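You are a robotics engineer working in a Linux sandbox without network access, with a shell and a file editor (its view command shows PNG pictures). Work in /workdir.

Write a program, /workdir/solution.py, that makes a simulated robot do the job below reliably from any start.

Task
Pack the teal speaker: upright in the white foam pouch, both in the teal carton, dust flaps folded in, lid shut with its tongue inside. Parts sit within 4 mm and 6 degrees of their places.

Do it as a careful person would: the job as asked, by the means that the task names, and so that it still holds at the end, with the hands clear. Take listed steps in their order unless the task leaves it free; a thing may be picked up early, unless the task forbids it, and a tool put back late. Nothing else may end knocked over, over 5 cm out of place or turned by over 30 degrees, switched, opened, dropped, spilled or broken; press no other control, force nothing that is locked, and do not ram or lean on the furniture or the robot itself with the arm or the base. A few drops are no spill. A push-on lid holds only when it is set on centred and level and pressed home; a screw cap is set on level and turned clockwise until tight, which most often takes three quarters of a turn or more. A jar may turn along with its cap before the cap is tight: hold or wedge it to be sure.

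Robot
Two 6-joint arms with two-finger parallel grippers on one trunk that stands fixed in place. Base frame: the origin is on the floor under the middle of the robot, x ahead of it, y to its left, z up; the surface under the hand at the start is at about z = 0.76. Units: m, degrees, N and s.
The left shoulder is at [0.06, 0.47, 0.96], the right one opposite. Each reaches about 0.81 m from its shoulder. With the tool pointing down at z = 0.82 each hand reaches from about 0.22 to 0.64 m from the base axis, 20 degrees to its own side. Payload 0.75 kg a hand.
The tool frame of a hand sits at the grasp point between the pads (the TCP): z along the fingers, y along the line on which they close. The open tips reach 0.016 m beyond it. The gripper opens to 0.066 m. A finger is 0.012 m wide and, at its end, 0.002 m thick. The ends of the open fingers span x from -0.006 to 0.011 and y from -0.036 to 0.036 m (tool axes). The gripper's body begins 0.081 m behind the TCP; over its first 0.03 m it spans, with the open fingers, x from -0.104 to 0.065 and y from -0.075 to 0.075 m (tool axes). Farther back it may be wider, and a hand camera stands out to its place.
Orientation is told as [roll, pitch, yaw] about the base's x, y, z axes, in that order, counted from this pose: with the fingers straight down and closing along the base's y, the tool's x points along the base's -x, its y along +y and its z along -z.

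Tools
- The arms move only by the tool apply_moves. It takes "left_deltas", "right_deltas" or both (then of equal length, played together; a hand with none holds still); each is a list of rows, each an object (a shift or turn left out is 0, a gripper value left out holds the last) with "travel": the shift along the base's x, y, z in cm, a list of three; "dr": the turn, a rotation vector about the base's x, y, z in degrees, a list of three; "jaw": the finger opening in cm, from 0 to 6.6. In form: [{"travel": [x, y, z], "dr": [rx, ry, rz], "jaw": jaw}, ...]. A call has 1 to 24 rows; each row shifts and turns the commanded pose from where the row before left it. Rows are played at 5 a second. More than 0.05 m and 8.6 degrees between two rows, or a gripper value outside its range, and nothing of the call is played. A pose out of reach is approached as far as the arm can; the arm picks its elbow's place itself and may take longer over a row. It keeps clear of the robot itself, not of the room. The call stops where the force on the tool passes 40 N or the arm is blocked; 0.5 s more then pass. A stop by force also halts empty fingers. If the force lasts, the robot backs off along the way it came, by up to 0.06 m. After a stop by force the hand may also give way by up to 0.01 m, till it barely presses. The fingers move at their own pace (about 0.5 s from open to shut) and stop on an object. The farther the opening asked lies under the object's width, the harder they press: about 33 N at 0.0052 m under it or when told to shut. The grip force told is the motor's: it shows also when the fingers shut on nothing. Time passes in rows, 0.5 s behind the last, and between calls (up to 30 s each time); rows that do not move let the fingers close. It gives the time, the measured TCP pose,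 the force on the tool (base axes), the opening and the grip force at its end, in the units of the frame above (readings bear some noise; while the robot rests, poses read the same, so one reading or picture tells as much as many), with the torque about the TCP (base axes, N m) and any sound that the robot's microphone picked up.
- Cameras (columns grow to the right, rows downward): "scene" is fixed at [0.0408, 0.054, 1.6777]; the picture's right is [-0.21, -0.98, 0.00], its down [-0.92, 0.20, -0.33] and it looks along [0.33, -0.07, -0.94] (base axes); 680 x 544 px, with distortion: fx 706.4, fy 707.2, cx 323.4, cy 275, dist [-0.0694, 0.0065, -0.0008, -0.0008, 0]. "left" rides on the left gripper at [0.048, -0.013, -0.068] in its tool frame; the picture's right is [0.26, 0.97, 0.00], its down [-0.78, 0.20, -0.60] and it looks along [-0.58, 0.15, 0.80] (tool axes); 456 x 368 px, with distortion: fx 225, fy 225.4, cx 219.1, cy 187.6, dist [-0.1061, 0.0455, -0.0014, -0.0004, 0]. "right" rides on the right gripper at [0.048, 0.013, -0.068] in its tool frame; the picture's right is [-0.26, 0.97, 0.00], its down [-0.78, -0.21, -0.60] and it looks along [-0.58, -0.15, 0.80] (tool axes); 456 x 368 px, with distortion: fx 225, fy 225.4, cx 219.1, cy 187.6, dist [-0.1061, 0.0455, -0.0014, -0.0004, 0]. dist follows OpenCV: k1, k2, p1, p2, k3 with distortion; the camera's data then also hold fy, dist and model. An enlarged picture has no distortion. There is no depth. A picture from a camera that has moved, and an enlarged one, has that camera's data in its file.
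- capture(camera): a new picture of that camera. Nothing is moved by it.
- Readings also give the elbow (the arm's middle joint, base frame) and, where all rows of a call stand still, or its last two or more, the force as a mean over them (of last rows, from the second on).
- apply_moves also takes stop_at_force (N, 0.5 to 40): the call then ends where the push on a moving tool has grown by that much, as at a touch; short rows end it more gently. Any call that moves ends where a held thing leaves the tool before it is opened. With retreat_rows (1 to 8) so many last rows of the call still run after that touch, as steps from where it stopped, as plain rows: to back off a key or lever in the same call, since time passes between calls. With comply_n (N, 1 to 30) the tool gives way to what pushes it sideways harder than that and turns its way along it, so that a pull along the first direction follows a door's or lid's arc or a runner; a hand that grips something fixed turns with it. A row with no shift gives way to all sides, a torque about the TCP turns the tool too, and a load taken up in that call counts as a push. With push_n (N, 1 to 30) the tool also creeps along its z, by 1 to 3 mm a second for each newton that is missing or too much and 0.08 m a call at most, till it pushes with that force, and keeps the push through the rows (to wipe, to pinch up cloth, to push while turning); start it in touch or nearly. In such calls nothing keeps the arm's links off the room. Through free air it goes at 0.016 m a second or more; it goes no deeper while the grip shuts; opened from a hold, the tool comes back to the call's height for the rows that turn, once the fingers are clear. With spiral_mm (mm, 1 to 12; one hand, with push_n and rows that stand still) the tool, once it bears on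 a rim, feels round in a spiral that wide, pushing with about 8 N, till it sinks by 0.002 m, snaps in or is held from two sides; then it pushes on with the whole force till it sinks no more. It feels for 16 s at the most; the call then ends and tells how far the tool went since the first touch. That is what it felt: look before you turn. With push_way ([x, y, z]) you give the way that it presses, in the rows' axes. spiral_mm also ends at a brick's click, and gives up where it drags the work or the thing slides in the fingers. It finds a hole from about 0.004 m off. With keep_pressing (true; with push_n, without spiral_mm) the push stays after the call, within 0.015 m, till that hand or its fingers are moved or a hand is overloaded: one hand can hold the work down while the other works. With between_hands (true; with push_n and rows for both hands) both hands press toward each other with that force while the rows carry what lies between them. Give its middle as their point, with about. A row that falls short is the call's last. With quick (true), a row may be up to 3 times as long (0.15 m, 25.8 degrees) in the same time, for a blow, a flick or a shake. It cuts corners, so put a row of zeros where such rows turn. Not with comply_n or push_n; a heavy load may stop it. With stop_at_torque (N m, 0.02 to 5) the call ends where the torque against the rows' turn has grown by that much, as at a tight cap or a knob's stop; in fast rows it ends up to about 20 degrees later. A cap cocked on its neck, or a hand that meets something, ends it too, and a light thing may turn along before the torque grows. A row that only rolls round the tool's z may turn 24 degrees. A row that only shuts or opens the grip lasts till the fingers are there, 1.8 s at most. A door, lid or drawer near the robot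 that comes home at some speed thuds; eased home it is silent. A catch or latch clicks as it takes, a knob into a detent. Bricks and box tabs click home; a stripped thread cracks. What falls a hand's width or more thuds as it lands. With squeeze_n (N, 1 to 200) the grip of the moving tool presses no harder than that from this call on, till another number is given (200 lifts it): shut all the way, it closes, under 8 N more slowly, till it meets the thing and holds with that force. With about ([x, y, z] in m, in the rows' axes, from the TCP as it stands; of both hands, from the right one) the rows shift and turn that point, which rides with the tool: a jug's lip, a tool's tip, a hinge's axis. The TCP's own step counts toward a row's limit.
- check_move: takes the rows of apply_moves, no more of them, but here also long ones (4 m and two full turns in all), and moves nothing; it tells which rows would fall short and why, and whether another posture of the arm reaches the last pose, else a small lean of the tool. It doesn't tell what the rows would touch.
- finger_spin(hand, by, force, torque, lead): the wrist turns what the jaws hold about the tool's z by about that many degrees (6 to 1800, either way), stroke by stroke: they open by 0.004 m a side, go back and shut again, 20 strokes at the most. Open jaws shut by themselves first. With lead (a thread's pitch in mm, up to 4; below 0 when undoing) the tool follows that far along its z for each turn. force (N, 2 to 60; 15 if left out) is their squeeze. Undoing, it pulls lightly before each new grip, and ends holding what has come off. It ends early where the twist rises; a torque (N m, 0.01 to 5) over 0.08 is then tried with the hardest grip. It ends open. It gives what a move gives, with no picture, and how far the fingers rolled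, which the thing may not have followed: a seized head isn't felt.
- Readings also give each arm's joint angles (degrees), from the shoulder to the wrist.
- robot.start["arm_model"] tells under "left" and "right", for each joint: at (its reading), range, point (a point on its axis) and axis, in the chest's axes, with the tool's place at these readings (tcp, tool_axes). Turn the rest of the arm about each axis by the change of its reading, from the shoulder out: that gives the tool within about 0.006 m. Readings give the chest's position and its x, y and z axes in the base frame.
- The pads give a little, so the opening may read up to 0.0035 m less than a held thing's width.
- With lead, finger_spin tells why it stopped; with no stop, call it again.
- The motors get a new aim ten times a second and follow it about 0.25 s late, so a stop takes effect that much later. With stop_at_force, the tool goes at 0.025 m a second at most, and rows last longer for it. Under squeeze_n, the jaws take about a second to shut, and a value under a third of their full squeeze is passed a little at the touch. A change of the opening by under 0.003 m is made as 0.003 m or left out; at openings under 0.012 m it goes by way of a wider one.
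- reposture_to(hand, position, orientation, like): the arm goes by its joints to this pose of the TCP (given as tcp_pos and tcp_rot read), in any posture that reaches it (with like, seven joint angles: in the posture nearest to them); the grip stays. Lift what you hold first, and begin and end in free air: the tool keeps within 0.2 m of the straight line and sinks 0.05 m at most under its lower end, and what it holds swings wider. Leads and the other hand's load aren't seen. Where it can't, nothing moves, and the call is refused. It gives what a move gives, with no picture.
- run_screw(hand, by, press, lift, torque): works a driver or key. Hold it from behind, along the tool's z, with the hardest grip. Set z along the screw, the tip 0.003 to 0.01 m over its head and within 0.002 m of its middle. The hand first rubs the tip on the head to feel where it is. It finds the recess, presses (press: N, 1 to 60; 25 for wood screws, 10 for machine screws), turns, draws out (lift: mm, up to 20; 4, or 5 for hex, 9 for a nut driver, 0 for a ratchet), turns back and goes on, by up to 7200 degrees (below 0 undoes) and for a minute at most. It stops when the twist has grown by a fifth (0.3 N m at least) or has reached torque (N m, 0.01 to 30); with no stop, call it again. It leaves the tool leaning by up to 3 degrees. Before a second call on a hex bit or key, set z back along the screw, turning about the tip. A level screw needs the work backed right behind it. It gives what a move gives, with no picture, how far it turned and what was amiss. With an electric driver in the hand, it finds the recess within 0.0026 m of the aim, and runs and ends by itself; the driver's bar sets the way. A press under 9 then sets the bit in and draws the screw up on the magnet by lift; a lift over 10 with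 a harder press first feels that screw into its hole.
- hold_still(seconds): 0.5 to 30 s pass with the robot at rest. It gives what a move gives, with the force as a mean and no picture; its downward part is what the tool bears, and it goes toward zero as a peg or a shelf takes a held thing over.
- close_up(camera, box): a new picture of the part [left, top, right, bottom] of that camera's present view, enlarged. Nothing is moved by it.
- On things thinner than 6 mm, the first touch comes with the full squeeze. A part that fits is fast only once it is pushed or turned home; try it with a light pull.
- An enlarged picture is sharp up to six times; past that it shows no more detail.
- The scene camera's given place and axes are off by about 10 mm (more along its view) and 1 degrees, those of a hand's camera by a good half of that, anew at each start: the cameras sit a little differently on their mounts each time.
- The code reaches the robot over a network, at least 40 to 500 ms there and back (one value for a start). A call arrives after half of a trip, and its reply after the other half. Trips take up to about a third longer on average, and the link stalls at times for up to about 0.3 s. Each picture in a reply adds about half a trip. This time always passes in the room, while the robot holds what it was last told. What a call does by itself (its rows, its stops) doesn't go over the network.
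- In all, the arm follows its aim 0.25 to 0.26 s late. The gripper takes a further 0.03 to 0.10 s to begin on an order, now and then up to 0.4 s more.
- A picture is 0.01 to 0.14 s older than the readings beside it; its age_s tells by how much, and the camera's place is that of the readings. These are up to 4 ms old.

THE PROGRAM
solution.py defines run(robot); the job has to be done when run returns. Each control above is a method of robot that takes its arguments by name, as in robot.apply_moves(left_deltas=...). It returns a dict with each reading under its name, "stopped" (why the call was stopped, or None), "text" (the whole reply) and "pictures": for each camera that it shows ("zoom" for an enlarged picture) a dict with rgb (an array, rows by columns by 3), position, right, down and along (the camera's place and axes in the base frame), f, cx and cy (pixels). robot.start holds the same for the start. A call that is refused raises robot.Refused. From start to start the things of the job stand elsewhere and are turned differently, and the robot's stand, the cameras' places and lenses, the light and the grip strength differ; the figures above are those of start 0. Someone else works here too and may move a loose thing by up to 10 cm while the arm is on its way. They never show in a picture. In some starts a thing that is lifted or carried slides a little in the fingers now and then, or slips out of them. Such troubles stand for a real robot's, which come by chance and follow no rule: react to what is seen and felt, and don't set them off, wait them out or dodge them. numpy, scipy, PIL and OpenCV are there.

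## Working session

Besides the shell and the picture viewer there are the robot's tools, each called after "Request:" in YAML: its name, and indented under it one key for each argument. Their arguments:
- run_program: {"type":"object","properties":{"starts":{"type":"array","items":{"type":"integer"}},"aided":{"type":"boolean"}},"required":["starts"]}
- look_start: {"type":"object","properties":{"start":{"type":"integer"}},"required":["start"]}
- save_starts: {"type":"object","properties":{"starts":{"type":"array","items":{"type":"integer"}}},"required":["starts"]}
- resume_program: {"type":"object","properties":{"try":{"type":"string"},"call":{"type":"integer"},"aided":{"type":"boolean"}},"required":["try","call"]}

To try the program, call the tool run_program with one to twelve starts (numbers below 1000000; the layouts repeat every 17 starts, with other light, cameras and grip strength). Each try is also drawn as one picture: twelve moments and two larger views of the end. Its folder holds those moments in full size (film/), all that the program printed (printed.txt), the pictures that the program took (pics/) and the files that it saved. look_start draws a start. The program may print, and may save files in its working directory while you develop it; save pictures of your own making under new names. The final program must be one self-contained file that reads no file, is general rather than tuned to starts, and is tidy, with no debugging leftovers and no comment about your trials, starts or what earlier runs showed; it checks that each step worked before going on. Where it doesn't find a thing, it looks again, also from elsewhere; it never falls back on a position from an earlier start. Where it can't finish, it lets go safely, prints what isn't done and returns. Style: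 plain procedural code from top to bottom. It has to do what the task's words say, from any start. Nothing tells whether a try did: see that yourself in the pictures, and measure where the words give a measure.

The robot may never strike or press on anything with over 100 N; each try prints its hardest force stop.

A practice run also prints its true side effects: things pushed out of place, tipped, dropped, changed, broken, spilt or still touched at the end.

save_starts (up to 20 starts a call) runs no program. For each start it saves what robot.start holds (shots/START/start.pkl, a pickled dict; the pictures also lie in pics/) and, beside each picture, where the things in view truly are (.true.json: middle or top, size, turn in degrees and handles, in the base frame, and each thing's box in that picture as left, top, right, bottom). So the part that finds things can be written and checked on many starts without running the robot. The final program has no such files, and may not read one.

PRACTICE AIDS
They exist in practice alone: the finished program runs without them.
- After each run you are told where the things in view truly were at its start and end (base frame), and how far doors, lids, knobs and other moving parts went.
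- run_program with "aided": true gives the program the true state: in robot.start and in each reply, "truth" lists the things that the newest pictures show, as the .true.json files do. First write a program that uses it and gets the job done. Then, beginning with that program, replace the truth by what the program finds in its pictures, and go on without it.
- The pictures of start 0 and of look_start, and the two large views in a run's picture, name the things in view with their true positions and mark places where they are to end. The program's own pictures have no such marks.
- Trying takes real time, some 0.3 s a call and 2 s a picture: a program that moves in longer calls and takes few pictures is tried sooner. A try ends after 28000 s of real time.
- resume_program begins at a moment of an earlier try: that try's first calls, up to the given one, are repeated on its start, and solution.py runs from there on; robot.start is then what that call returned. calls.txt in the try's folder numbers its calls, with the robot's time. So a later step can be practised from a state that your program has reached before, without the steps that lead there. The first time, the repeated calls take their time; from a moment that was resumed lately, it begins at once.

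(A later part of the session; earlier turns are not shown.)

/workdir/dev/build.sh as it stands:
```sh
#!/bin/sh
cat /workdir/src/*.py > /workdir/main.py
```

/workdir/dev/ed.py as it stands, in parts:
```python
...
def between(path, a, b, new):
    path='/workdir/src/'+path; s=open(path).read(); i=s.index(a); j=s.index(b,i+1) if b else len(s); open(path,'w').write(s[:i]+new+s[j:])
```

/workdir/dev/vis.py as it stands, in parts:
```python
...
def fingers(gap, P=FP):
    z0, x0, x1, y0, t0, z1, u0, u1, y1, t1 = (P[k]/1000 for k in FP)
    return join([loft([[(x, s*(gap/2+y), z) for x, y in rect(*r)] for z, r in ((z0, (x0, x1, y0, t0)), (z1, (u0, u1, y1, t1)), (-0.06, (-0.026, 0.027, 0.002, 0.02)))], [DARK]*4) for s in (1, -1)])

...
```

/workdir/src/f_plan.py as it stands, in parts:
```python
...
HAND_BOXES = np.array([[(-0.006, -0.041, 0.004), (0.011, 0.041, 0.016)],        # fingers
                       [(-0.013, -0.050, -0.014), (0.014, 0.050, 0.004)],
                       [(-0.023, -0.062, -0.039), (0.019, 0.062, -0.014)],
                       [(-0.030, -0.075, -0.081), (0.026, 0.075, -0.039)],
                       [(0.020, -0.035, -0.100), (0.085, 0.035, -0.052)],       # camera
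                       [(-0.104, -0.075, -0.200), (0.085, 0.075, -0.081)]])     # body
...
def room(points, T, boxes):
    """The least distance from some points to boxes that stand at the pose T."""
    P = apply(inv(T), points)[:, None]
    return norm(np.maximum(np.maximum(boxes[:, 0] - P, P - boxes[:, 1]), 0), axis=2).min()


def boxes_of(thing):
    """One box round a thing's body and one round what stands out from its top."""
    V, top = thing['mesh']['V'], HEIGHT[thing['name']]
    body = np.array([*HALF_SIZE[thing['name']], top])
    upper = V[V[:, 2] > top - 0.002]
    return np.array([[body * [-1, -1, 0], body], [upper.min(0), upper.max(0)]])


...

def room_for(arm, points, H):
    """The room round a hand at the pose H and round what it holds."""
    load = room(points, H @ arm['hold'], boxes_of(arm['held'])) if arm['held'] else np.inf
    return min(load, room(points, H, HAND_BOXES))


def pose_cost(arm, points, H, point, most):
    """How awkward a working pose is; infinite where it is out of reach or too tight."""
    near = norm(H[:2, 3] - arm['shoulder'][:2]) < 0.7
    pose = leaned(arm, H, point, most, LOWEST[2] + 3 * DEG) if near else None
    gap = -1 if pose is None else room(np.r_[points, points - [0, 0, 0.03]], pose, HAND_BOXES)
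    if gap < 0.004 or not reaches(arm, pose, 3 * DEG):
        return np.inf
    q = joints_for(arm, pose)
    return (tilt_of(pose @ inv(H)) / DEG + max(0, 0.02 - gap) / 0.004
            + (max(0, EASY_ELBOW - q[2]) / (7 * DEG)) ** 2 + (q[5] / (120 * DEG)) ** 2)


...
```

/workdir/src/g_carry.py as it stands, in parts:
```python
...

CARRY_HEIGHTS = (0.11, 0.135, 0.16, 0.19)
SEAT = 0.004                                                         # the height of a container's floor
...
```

```bash
cd /workdir; python3 - <<'EOF'
import sys; sys.path.insert(0,'dev'); from ed import *
between('f_plan.py', 'def room_for', 'def pose_cost', '''def room_for(arm, points, H):
    """The room round a hand at the pose H and round what it holds, which may slide down in the fingers."""
    if not arm['held']:
        return room(points, H, HAND_BOXES)
    load = boxes_of(arm['held']) - [[0, 0, 0.015], [0, 0, 0]]
    return min(room(points, H, HAND_BOXES), room(points, H @ arm['hold'], load))


''')
sub('g_carry.py', 'CARRY_HEIGHTS = (0.11, 0.135, 0.16, 0.19)', 'CARRY_HEIGHTS = (0.11, 0.135, 0.16, 0.19, 0.215, 0.24)')
EOF
sh dev/build.sh
for l in 0 4 9 15; do timeout 130 python3 dev/mock.py $l 2>&1 | tail -1; done; grep -E 'look r pouch.*NONE' -B4 runs/060_start58/dbg.txt | cut -c1-170; python3 dev/mont.py /tmp/m.png 3 480 runs/060_start50/fit_048.jpg runs/060_start51/fit_034.jpg runs/060_start56/fit_039.jpg runs/060_start57/fit_036.jpg runs/060_start58/fit_036.jpg runs/060_start60/fit_039.jpg
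```

```text
0 t=311 calls=182 ['speaker falls 23 into pouch', 'pouch falls -1 into None', 'carton falls -2 into None', 'pouch falls 51 into carton'] spe [0.1, 0.1, 4.0, 179.7] pou [-0.5, 0.7, 4.0, -0.1] folds [ 0.  0.  0. 88.]
4 t=343 calls=206 ['speaker falls 25 into pouch', 'pouch falls -3 into None', 'carton falls -1 into None', 'pouch falls 54 into carton'] spe [-1.1, -0.1, 4.0, -179.9] pou [-0.1, -0.1, 4.0, -0.0] folds [ 0.  0.  0. 88.]
9 t=323 calls=187 ['speaker falls 21 into pouch', 'pouch falls -1 into None', 'carton falls -1 into None', 'pouch falls 48 into carton'] spe [-0.5, -0.3, 4.0, 180.0] pou [0.6, 0.4, 4.0, 179.9] folds [ 0.  0.  0. 88.]
15 t=316 calls=181 ['pouch falls -3 into None', 'speaker falls 21 into pouch', 'carton falls -3 into None', 'pouch falls 52 into carton'] spe [0.2, 0.9, 4.0, 179.7] pou [1.0, 0.3, 4.0, 0.0] folds [ 0.  0.  0. 88.]
[39]   settle [ 1.2 -1.   0.5] [-1.1 -1.8 -0.8] [0.5 1.9 0.7] [-0.2 -1.  -0.1] turn [ 0.4 -0.1  0.5] elbow 55
[40]   lower True [0.8 1.7 4.3]
[41]   lower True [ 0.6 -1.4  3. ]
[42]   hold True fit 35 q0.97 gap 0.0517 change [ 0.  0. -0.  0.  0.  0.] tips [-0.2 -1.  66.8]
[42] look r pouch fit 36 q0.00 NONE
```

View /tmp/m.png

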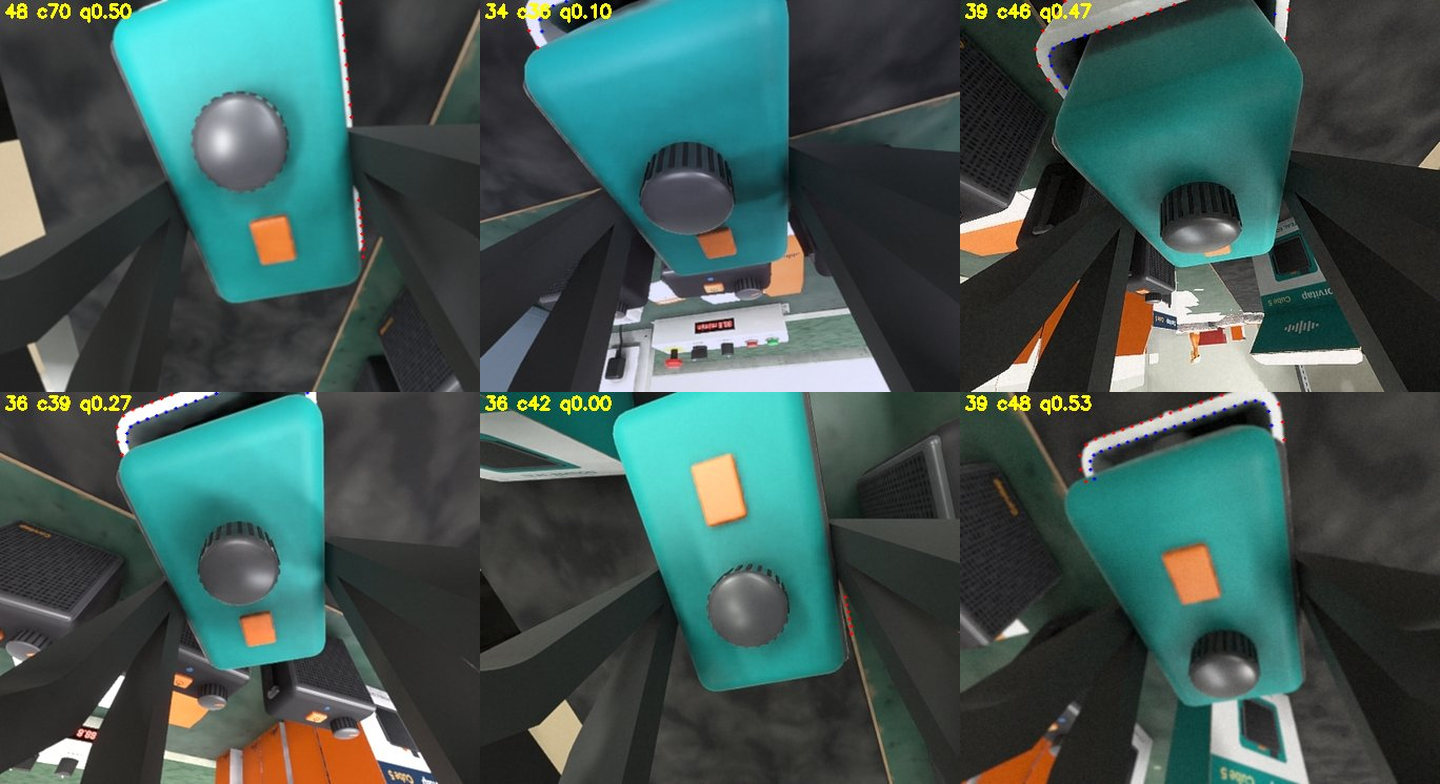

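```bash
cd /workdir && sh dev/build.sh; wc main.py && sed -n 1,420p main.py
```

```text
 1680 10250 77226 main.py
"""Pack the teal speaker into the foam pouch and the teal carton, and shut the carton.

The things are found by fitting their outlines to pictures. Each hand calibrates itself
from its own camera before it touches anything, and every step is checked by a new look.
Poses are 4x4 matrices, lengths are in metres and angles in radians.
"""
import itertools

import cv2
import numpy as np
from numpy.linalg import inv, norm
from scipy.optimize import least_squares
from scipy.spatial.transform import Rotation

DEG = np.pi / 180
TABLE = 0.76


class Trouble(Exception):
    """A step did not go as meant; the job goes on from a new look at the bench."""


# ---------------------------------------------------------------- geometry

def rx(a):
    c, s = np.cos(a), np.sin(a)
    return np.array([[1, 0, 0], [0, c, -s], [0, s, c]])


def ry(a):
    c, s = np.cos(a), np.sin(a)
    return np.array([[c, 0, s], [0, 1, 0], [-s, 0, c]])


def rz(a):
    c, s = np.cos(a), np.sin(a)
    return np.array([[c, -s, 0], [s, c, 0], [0, 0, 1]])


def frame(R=np.eye(3), p=(0, 0, 0)):
    T = np.eye(4)
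    T[:3, :3], T[:3, 3] = R, p
    return T


def shift(x=0, y=0, z=0):
    return frame(p=(x, y, z))


def apply(T, points):
    return np.asarray(points) @ T[:3, :3].T + T[:3, 3]


def unit(v):
    return v / np.maximum(norm(v, axis=-1, keepdims=True), 1e-12)


def turn(vector):
    return Rotation.from_rotvec(vector).as_matrix()


def from_six(x):
    return frame(turn(x[3:]), x[:3])


def to_six(T):
    return np.r_[T[:3, 3], Rotation.from_matrix(T[:3, :3]).as_rotvec()]


def blend(A, B, u):
    step = to_six(inv(A) @ B)
    return A @ from_six(u * step)


def yaw_of(T):
    return np.arctan2(T[1, 0] - T[0, 1], T[0, 0] + T[1, 1])


def tilt_of(T):
    return np.arccos(np.clip(T[2, 2], -1, 1))


def levelled(T, height):
    """The pose stood upright about the point at that height on its axis."""
    return frame(rz(yaw_of(T)), apply(T, [0, 0, height]) - [0, 0, height])


# ---------------------------------------------------------------- shapes
# A mesh has vertices V, triangles F, their colours C and edges E (two vertices, two
# triangles). A thing's frame lies in the middle of its foot, with x along its length.
# Its 'form' holds what can change in its shape: the carton's folds, the foam's width.

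NOTHING, DARK, SHADE, TEAL, WHITE = range(5)
HEIGHT = {'speaker': 0.085, 'pouch': 0.090, 'carton': 0.117}
HALF_SIZE = {'speaker': (0.0435, 0.026), 'pouch': (0.0504, 0.031), 'carton': (0.0565, 0.035)}
FLAP_HINGE, FLAP_LENGTH = (0.0555, 0.116), 0.038
LID_HINGE, LID_LENGTH, TONGUE_LENGTH = (-0.034, 0.118), 0.0667, 0.016
FLAPS, LID, TONGUE = (0, 1), 2, 3                    # the folds: flap at +x, flap at -x, lid, tongue
OPEN_FOLDS = np.array([132, 132, 141, 100]) * DEG
LATER_FOLDS = np.array([[42, 42, 141, 100], [42, 42, 100, 35], [10, 10, 28, 40], [0, 0, 0, 88]]) * DEG
TIP = np.array([0.0036, 0, 0.016])                   # middle of the fingertips, tool axes
WIDE = 0.066
FLIPS = (np.eye(4), frame(rz(np.pi)))


def loft(loops, colours, T=np.eye(4)):
    """A closed mesh through loops of points; colours are: first cap, each band, last cap."""
    n, last = len(loops[0]), (len(loops) - 1) * len(loops[0])
    faces = [(0, i + 1, i, colours[0]) for i in range(1, n - 1)]
    faces += [(last, last + i, last + i + 1, colours[-1]) for i in range(1, n - 1)]
    for k, i in itertools.product(range(len(loops) - 1), range(n)):
        a, b = k * n + i, k * n + (i + 1) % n
        faces += [(a, b, b + n, colours[k + 1]), (a, b + n, a + n, colours[k + 1])]
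    V, F, C = apply(T, np.concatenate(loops)), np.array(faces)[:, :3], np.array(faces)[:, 3]
    if np.linalg.det(V[F]).sum() < 0:
        F = F[:, ::-1]
    sides = {}
    for f, corners in enumerate(F):
        for i in range(3):
            sides.setdefault(tuple(sorted((corners[i], corners[i - 1]))), []).append(f)
    return dict(V=V, F=F, C=C, E=np.array([ends + tuple(f) for ends, f in sides.items()]))


def join(meshes):
    nv = np.cumsum([0] + [len(m['V']) for m in meshes])
    nf = np.cumsum([0] + [len(m['F']) for m in meshes])
    return dict(V=np.concatenate([m['V'] for m in meshes]),
                C=np.concatenate([m['C'] for m in meshes]),
                F=np.concatenate([m['F'] + v for m, v in zip(meshes, nv)]),
                E=np.concatenate([m['E'] + [v, v, f, f] for m, v, f in zip(meshes, nv, nf)]))


def moved(mesh, T):
    return dict(mesh, V=apply(T, mesh['V']))


def rect(x0, x1, y0, y1):
    return [(x0, y0), (x1, y0), (x1, y1), (x0, y1)]


def rounded(a, b, r, z, n=4):
    return [(sx * (a - r) + r * np.cos(u + k * np.pi / 2), sy * (b - r) + r * np.sin(u + k * np.pi / 2), z)
            for k, (sx, sy) in enumerate([(1, 1), (-1, 1), (-1, -1), (1, -1)])
            for u in np.linspace(0, np.pi / 2, n)]


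def slab(outline, z0, z1, colours, T=np.eye(4)):
    return loft([[(x, y, z) for x, y in outline] for z in (z0, z1)], colours, T)


def speaker_mesh(form=()):
    a, b, h, r = HALF_SIZE['speaker'][0], 0.0252, HEIGHT['speaker'], 0.0062
    levels = [(r - r * np.sin(u), r - r * np.cos(u)) for u in np.linspace(0.12, np.pi / 2, 4)]
    levels += [(inset, h - z) for inset, z in levels[::-1]]
    body = loft([rounded(a - i, b - i, r - i, z) for i, z in levels], [TEAL] * 9)
    grille = loft([rounded(0.0392, 0.0378, 0.004, y, 3) for y in (0.023, 0.0268)], [DARK] * 3,
                  frame(rx(np.pi / 2), [0, 0, 0.042]))
    knob = slab([(0.0104 * np.cos(u) - 0.0121, 0.0104 * np.sin(u)) for u in np.arange(16) * np.pi / 8],
                h, 0.0953, [DARK] * 3)
    key = slab(rect(0.0098, 0.0254, -0.0058, 0.0058), h, 0.0867, [DARK] * 3)
    return join([body, grille, knob, key])


def pouch_mesh(form):
    (a, b), h, r, w = HALF_SIZE['pouch'], HEIGHT['pouch'], 0.0077, 0.0031
    return loft([rounded(a, b, r, 0), rounded(a, b, r, h), rounded(a - w, b - w, r - w, h),
                 rounded(a - w, b - w, r - w, w)], [WHITE, WHITE, WHITE, SHADE, SHADE], np.diag([1, *form, 1, 1]))


def carton_mesh(folds):
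    """The carton with its flaps, lid and tongue; a lowered lid darkens what is under it."""
    (a, b), h, w, band, up = HALF_SIZE['carton'], HEIGHT['carton'], 0.0015, 0.096, rx(np.pi / 2)
    shade, teal, white = (SHADE, TEAL, WHITE) if folds[LID] > 60 * DEG else (DARK, DARK, DARK)
    flaps, body = [], [slab(rect(-a, a, -b, b), 0, w, [DARK, DARK, shade])]
    for end, fold in zip((1, -1), folds):
        wall = frame(rz((end + 1) * np.pi / 2) @ up)
        body.append(slab(rect(-a, a, 0, band), b - w, b, [shade, SHADE, WHITE], wall))
        body.append(slab(rect(-a, a, band, h), b - w, b, [shade, SHADE, TEAL], wall))
        body.append(slab(rect(-b, b, 0, FLAP_HINGE[1]), a - w, a + 1e-5, [shade, TEAL, TEAL],
                         frame(rz(end * np.pi / 2) @ up)))
        flap = [(0, -0.033), (-end * FLAP_LENGTH, -0.0297), (-end * FLAP_LENGTH, 0.020), (0, 0.0335)]
        flaps.append(slab(flap, -w / 2, w / 2, [white, white, teal],
                          frame(ry(end * fold), [end * FLAP_HINGE[0], 0, FLAP_HINGE[1]])))
    hinge = frame(rx(folds[LID]), [0, *LID_HINGE])
    lid = slab(rect(-a, a, 0, LID_LENGTH - w / 2), -w / 2, w / 2, [white, WHITE, TEAL], hinge)
    half = [(0.0545, 0), (0.0545, TONGUE_LENGTH / 2), (0.048, TONGUE_LENGTH)]
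    tongue = slab(half + [(-x, y) for x, y in half[::-1]], -w / 2, w / 2, [white, WHITE, WHITE],
                  hinge @ frame(rx(-folds[TONGUE]), [0, LID_LENGTH, 0]))
    return join([*body, *flaps, lid, tongue])


def fingers_mesh(form):
    sections = [(0.016, rect(-0.0014, 0.0086, -0.0002, 0.0016)),
                (-0.038, rect(-0.0222, 0.018, 0.0059, 0.0291)),
                (-0.060, rect(-0.030, 0.026, 0.008, 0.032))]
    return join([loft([[(x, side * (form[0] / 2 + y), z) for x, y in outline] for z, outline in sections],
                      [DARK] * 4) for side in (1, -1)])


BUILD = {'speaker': speaker_mesh, 'pouch': pouch_mesh, 'carton': carton_mesh}
FIRST_FORM = {'speaker': np.zeros(0), 'pouch': np.ones(1), 'carton': OPEN_FOLDS}


# ---------------------------------------------------------------- vision
# Poses and meshes in this part are in the camera's frame.

def camera_of(pic):
    x = unit(np.asarray(pic['right']))
    z = unit(pic['along'] - x * (x @ pic['along']))
    return frame(np.stack([x, np.cross(z, x), z], 1), pic['position'])


def pixels(pic, P):
    z = np.maximum(P[..., 2], 1e-3)
    x, y = P[..., 0] / z, P[..., 1] / z
    if 'dist' in pic:
        k1, k2, p1, p2, k3 = pic['dist']
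        r2 = np.minimum(x * x + y * y, 3)
        g = 1 + r2 * (k1 + r2 * (k2 + r2 * k3))
        x, y = (x * g + 2 * p1 * x * y + p2 * (r2 + 2 * x * x),
                y * g + p1 * (r2 + 2 * y * y) + 2 * p2 * x * y)
    return np.stack([pic['f'] * x + pic['cx'], pic.get('fy', pic['f']) * y + pic['cy']], -1)


def in_view(pic, uv, margin=4):
    return ((uv > margin) & (uv < np.array(pic['rgb'].shape[1::-1]) - 1 - margin)).all(-1)


def channels(pic):
    """Whiteness, tealness and log brightness of a picture."""
    if 'channels' not in pic:
        rgb = cv2.GaussianBlur(pic['rgb'].astype(np.float32), (0, 0), 0.8) / 255
        teal = np.clip(rgb[..., 1:].min(2) - rgb[..., 0], 0, 1) * 1.6
        pic['channels'] = np.stack([rgb.min(2), teal, np.log(rgb.mean(2) + 0.1)], -1)
    return pic['channels']


def sample(image, uv):
    rows = np.float32(uv).reshape(-1, uv.shape[-2], 2)
    values = [cv2.remap(image, part, None, cv2.INTER_LINEAR, borderMode=cv2.BORDER_REPLICATE)
              for part in np.array_split(rows, 1 + len(rows) // 30000)]
    return np.concatenate(values).reshape(uv.shape[:-1] + image.shape[2:])


def first_hit(mesh, rays):
    """How far along each ray the mesh is met (in ray lengths), its colour there and the triangle."""
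    corners = mesh['V'][mesh['F']]
    volume = np.linalg.det(corners)
    front = volume < 0
    corners = corners[front]
    a, b, c = (np.float32(rays) @ np.float32(np.cross(corners[:, i], corners[:, i - 1]).T) for i in range(3))
    nearness = np.where((a >= 0) & (b >= 0) & (c >= 0), (a + b + c) / -volume[front], 0)
    best, face = nearness.max(1), np.flatnonzero(front)[nearness.argmax(1)]
    return 1 / np.maximum(best, 1e-6), np.where(best > 0, mesh['C'][face], NOTHING), face


def pick_rows(table, keep):
    return {key: column[keep] for key, column in table.items()}


def outline(mesh, T, others=(), step=0.003):
    """The visible edge points P of a mesh at pose T, in the mesh's own frame.

    Each lies at the share u between two vertices. The normal N points from the colour 'low' to
    the colour 'high'.
    """
    mesh = moved(mesh, T)
    V, E, C = mesh['V'], mesh['E'], mesh['C']
    front = np.linalg.det(V[mesh['F']]) < 0
    one, two = front[E[:, 2]], front[E[:, 3]]
    E = E[(one != two) | (one & two & (C[E[:, 2]] != C[E[:, 3]]))]
    start, span = V[E[:, 0]], V[E[:, 1]] - V[E[:, 0]]
    count = np.round(norm(np.cross(unit(start), span), axis=1) / step + 0.15).astype(int)
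    k = np.repeat(np.arange(len(E)), count)
    u = (np.concatenate([np.arange(n) for n in count]) + 0.5) / count[k]
    P = start[k] + u[:, None] * span[k]
    N = unit(np.cross(P, span[k]))
    rays = np.concatenate([P + 0.0006 * N, P - 0.0006 * N, P])
    depth, (a, b, _), face = (column.reshape(3, -1) for column in first_hit(join([mesh, *others]), rays))
    hidden = (1 - depth) * norm(P, axis=1)
    keep = (a != b) & (hidden[2] < 0.003) & ((hidden < 0.008) | (face < len(C))).all(0) & (P[:, 2] > 0.02)
    N = np.where((a > b)[:, None], N, -N)
    return pick_rows(dict(P=apply(inv(T), P), N=N @ T[:3, :3], high=np.maximum(a, b), low=np.minimum(a, b),
                          ends=E[k, :2], u=u[:, None]), keep)


def is_bright(edges):
    return edges['high'] > DARK


def is_strong(edges):
    """Which edge points have a bright colour against a dark one, or teal against any."""
    high, low = edges['high'], edges['low']
    return (high == TEAL) | (low == TEAL) | ((high > DARK) & (low <= DARK))


def contrast(edges, rise):
    """The rise across each edge point in the channels that tell its two colours apart."""
    high, low = edges['high'][:, None], edges['low'][:, None]
    return np.select([high == TEAL, low == TEAL, high == DARK],
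                     [rise[..., 1], rise[..., 0] - rise[..., 1], np.abs(rise[..., 2])], rise[..., 0])


def on_screen(pic, T, edges):
    P = apply(T, edges['P'])
    uv = pixels(pic, P)
    along = unit(pixels(pic, P + 1e-4 * np.cross(unit(P), edges['N'] @ T[:3, :3].T)) - uv)
    return uv, np.stack([along[:, 1], -along[:, 0]], 1)


def match_edges(pic, T, edges, reach):
    """For each edge point, the picture's edge within reach pixels: its place, normal and weight."""
    uv, n = on_screen(pic, T, edges)
    each = np.arange(len(uv))
    s = np.arange(-int(reach) - 3.0, int(reach) + 4)
    line = uv[:, None] + s[None, :, None] * n[:, None]
    profile = sum(sample(channels(pic), line + k * (n[:, None, ::-1] * [1, -1])) for k in (-1.5, 0, 1.5)) / 3
    rise = contrast(edges, profile[:, 2:] - profile[:, :-2])
    peak = (rise[:, 1:-1] >= rise[:, 2:]) & (rise[:, 1:-1] >= rise[:, :-2])
    j = (peak * np.minimum(rise[:, 1:-1], 0.25 + 0.1 * rise[:, 1:-1]) * np.exp(-0.7 * (s[2:-2] / reach) ** 2)).argmax(1)
    a, b, c = (rise[each, j + k] for k in range(3))
    offset = s[j + 2] + np.clip(0.5 * (a - c) / np.minimum(a - 2 * b + c, -1e-6), -0.5, 0.5)
    weight = np.clip((b - 0.015) / 0.08, 0, 1) * peak[each, j] * in_view(pic, uv)
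    weight *= np.where((edges['high'] == WHITE) & (edges['low'] == SHADE), 0.5, 1)
    return uv + offset[:, None] * n, n, weight


def fit(pic, build, T, form, others, spread, reach=0.008, use=None):
    """Refine a pose and a form by the picture's edges; spread tells how far each may change.

    Returns both, and the share of the visible outline that the picture bears out.
    """
    middle = frame(p=build(form)['V'].mean(0))
    before, after, x = T @ middle, inv(middle), np.r_[np.zeros(6), form]
    start, prior = x, np.diag(np.asarray(spread) ** -2.0)
    scale = pic['f'] / norm(before[:3, 3])
    for width in np.geomspace(reach, 0.0008, 7):
        width = max(width * scale, 2.5)
        mesh = build(form)
        edges = outline(mesh, T, others)
        edges = pick_rows(edges, (use or is_bright)(edges))
        if len(edges['P']) < 10:
            return T, form, 0
        goal, n, weight = match_edges(pic, T, edges, width)
        bends = np.zeros((*edges['P'].shape, len(form)))
        for k, change in enumerate(np.eye(len(form))):
            slope = ((build(form + 1e-4 * change)['V'] - mesh['V']) / 1e-4)[edges['ends']]
            bends[..., k] = slope[:, 0] + edges['u'] * (slope[:, 1] - slope[:, 0])

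        def miss(x):
            P = apply(before @ from_six(x[:6]) @ after, edges['P'] + bends @ (x[6:] - form))
            return ((pixels(pic, P) - goal) * n).sum(1)

        for part in (0.6, 0.4, 0.3, 0.25):
            r = miss(x)
            J = np.stack([miss(x + 1e-5 * v) - r for v in np.eye(len(x))], 1) / 1e-5
            w = weight / (1 + (r / (part * width)) ** 2) ** 2 / (0.6 * width) ** 2
            x = x - np.linalg.solve(J.T @ (J * w[:, None]) + prior, J.T @ (w * r) + prior @ (x - start))
        good = (np.abs(miss(x)) < max(1.5, 0.0008 * scale)) & (weight > 0.2)
        T, form = before @ from_six(x[:6]) @ after, x[6:]
    counted = in_view(pic, goal) & (True if use else is_strong(edges))
    return T, form, (good & counted).sum() / max(counted.sum(), 30)


def best_of(fits):
    return max(fits, key=lambda entry: entry[2], default=(None, None, 0))


def support(pic, mesh, T, others, shifts):
    """How well the picture shows each strong edge point in view, from -1 to 1, for each shift."""
    edges = outline(mesh, T, others, step=0.006)
    edges = pick_rows(edges, is_strong(edges))
    if len(edges['P']) < 4:
        return np.zeros((1, len(shifts)))
    across = on_screen(pic, T, edges)[1][:, None] * max(1.5, 0.0025 * pic['f'] / norm(T[:3, 3]))
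    uv = pixels(pic, apply(T, edges['P'])[:, None] + shifts)
    rise = sample(channels(pic), uv + across) - sample(channels(pic), uv - across)
    return np.clip(contrast(edges, rise) / 0.25, -1, 1) * in_view(pic, uv)


def search(pic, mesh, T, shifts, yaws, others=()):
    """The best of some shifts and turns about the pose T, as (score, pose)."""
    found = []
    for yaw in yaws:
        score = support(pic, mesh, T @ frame(rz(yaw)), others, shifts @ T[:3, :3].T).mean(0)
        found.append((score.max(), T @ frame(rz(yaw), shifts[score.argmax()])))
    return max(found, key=lambda entry: entry[0])


def search_folds(pic, T, folds, others):
    """Try all angles of each of the carton's folds in turn for the best match of teal and white.

    White does not speak for a dust flap, as the pale floor may lie behind it.
    """
    rays = apply(T, [0, -0.02, HEIGHT['carton']]) + grid(0.12, 0.003) @ rz(0.3)
    rays = rays[in_view(pic, pixels(pic, rays))]
    white, teal, _ = sample(channels(pic), pixels(pic, rays)[None])[0].T
    teal, white = np.clip((teal - 0.6 * white - 0.1) / 0.1, -1, 1), np.clip((white - 0.35) / 0.1, -1, 1)
    behind, colour_behind, _ = first_hit(join(others), rays)

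    def score(trial):
        depth, colour, _ = first_hit(moved(carton_mesh(trial), T), rays)
        colour = np.where(depth < behind, colour, colour_behind)
        gain = np.minimum(white, 0 if part in FLAPS else 1)[colour == WHITE].sum() + teal[colour == TEAL].sum()
        return gain - 20 * min(norm(trial - folds), 0.5)

    for part in (LID, *FLAPS, TONGUE, LID):
        trials = np.tile(folds, (33, 1))
        trials[:, part] = np.linspace(0, OPEN_FOLDS[part] + 12 * DEG, len(trials))
        folds = max([folds, *trials], key=score)
    return folds


def grid(span, step, axes=2):
    line = np.arange(-span, span + step / 2, step)
    return np.stack(np.meshgrid(line, line, line if axes == 3 else 0), -1).reshape(-1, 3)


def enlarge(robot, name, lens, points, margin=6):
    """An enlarged picture round some points, or None if they are out of the camera's view."""
```

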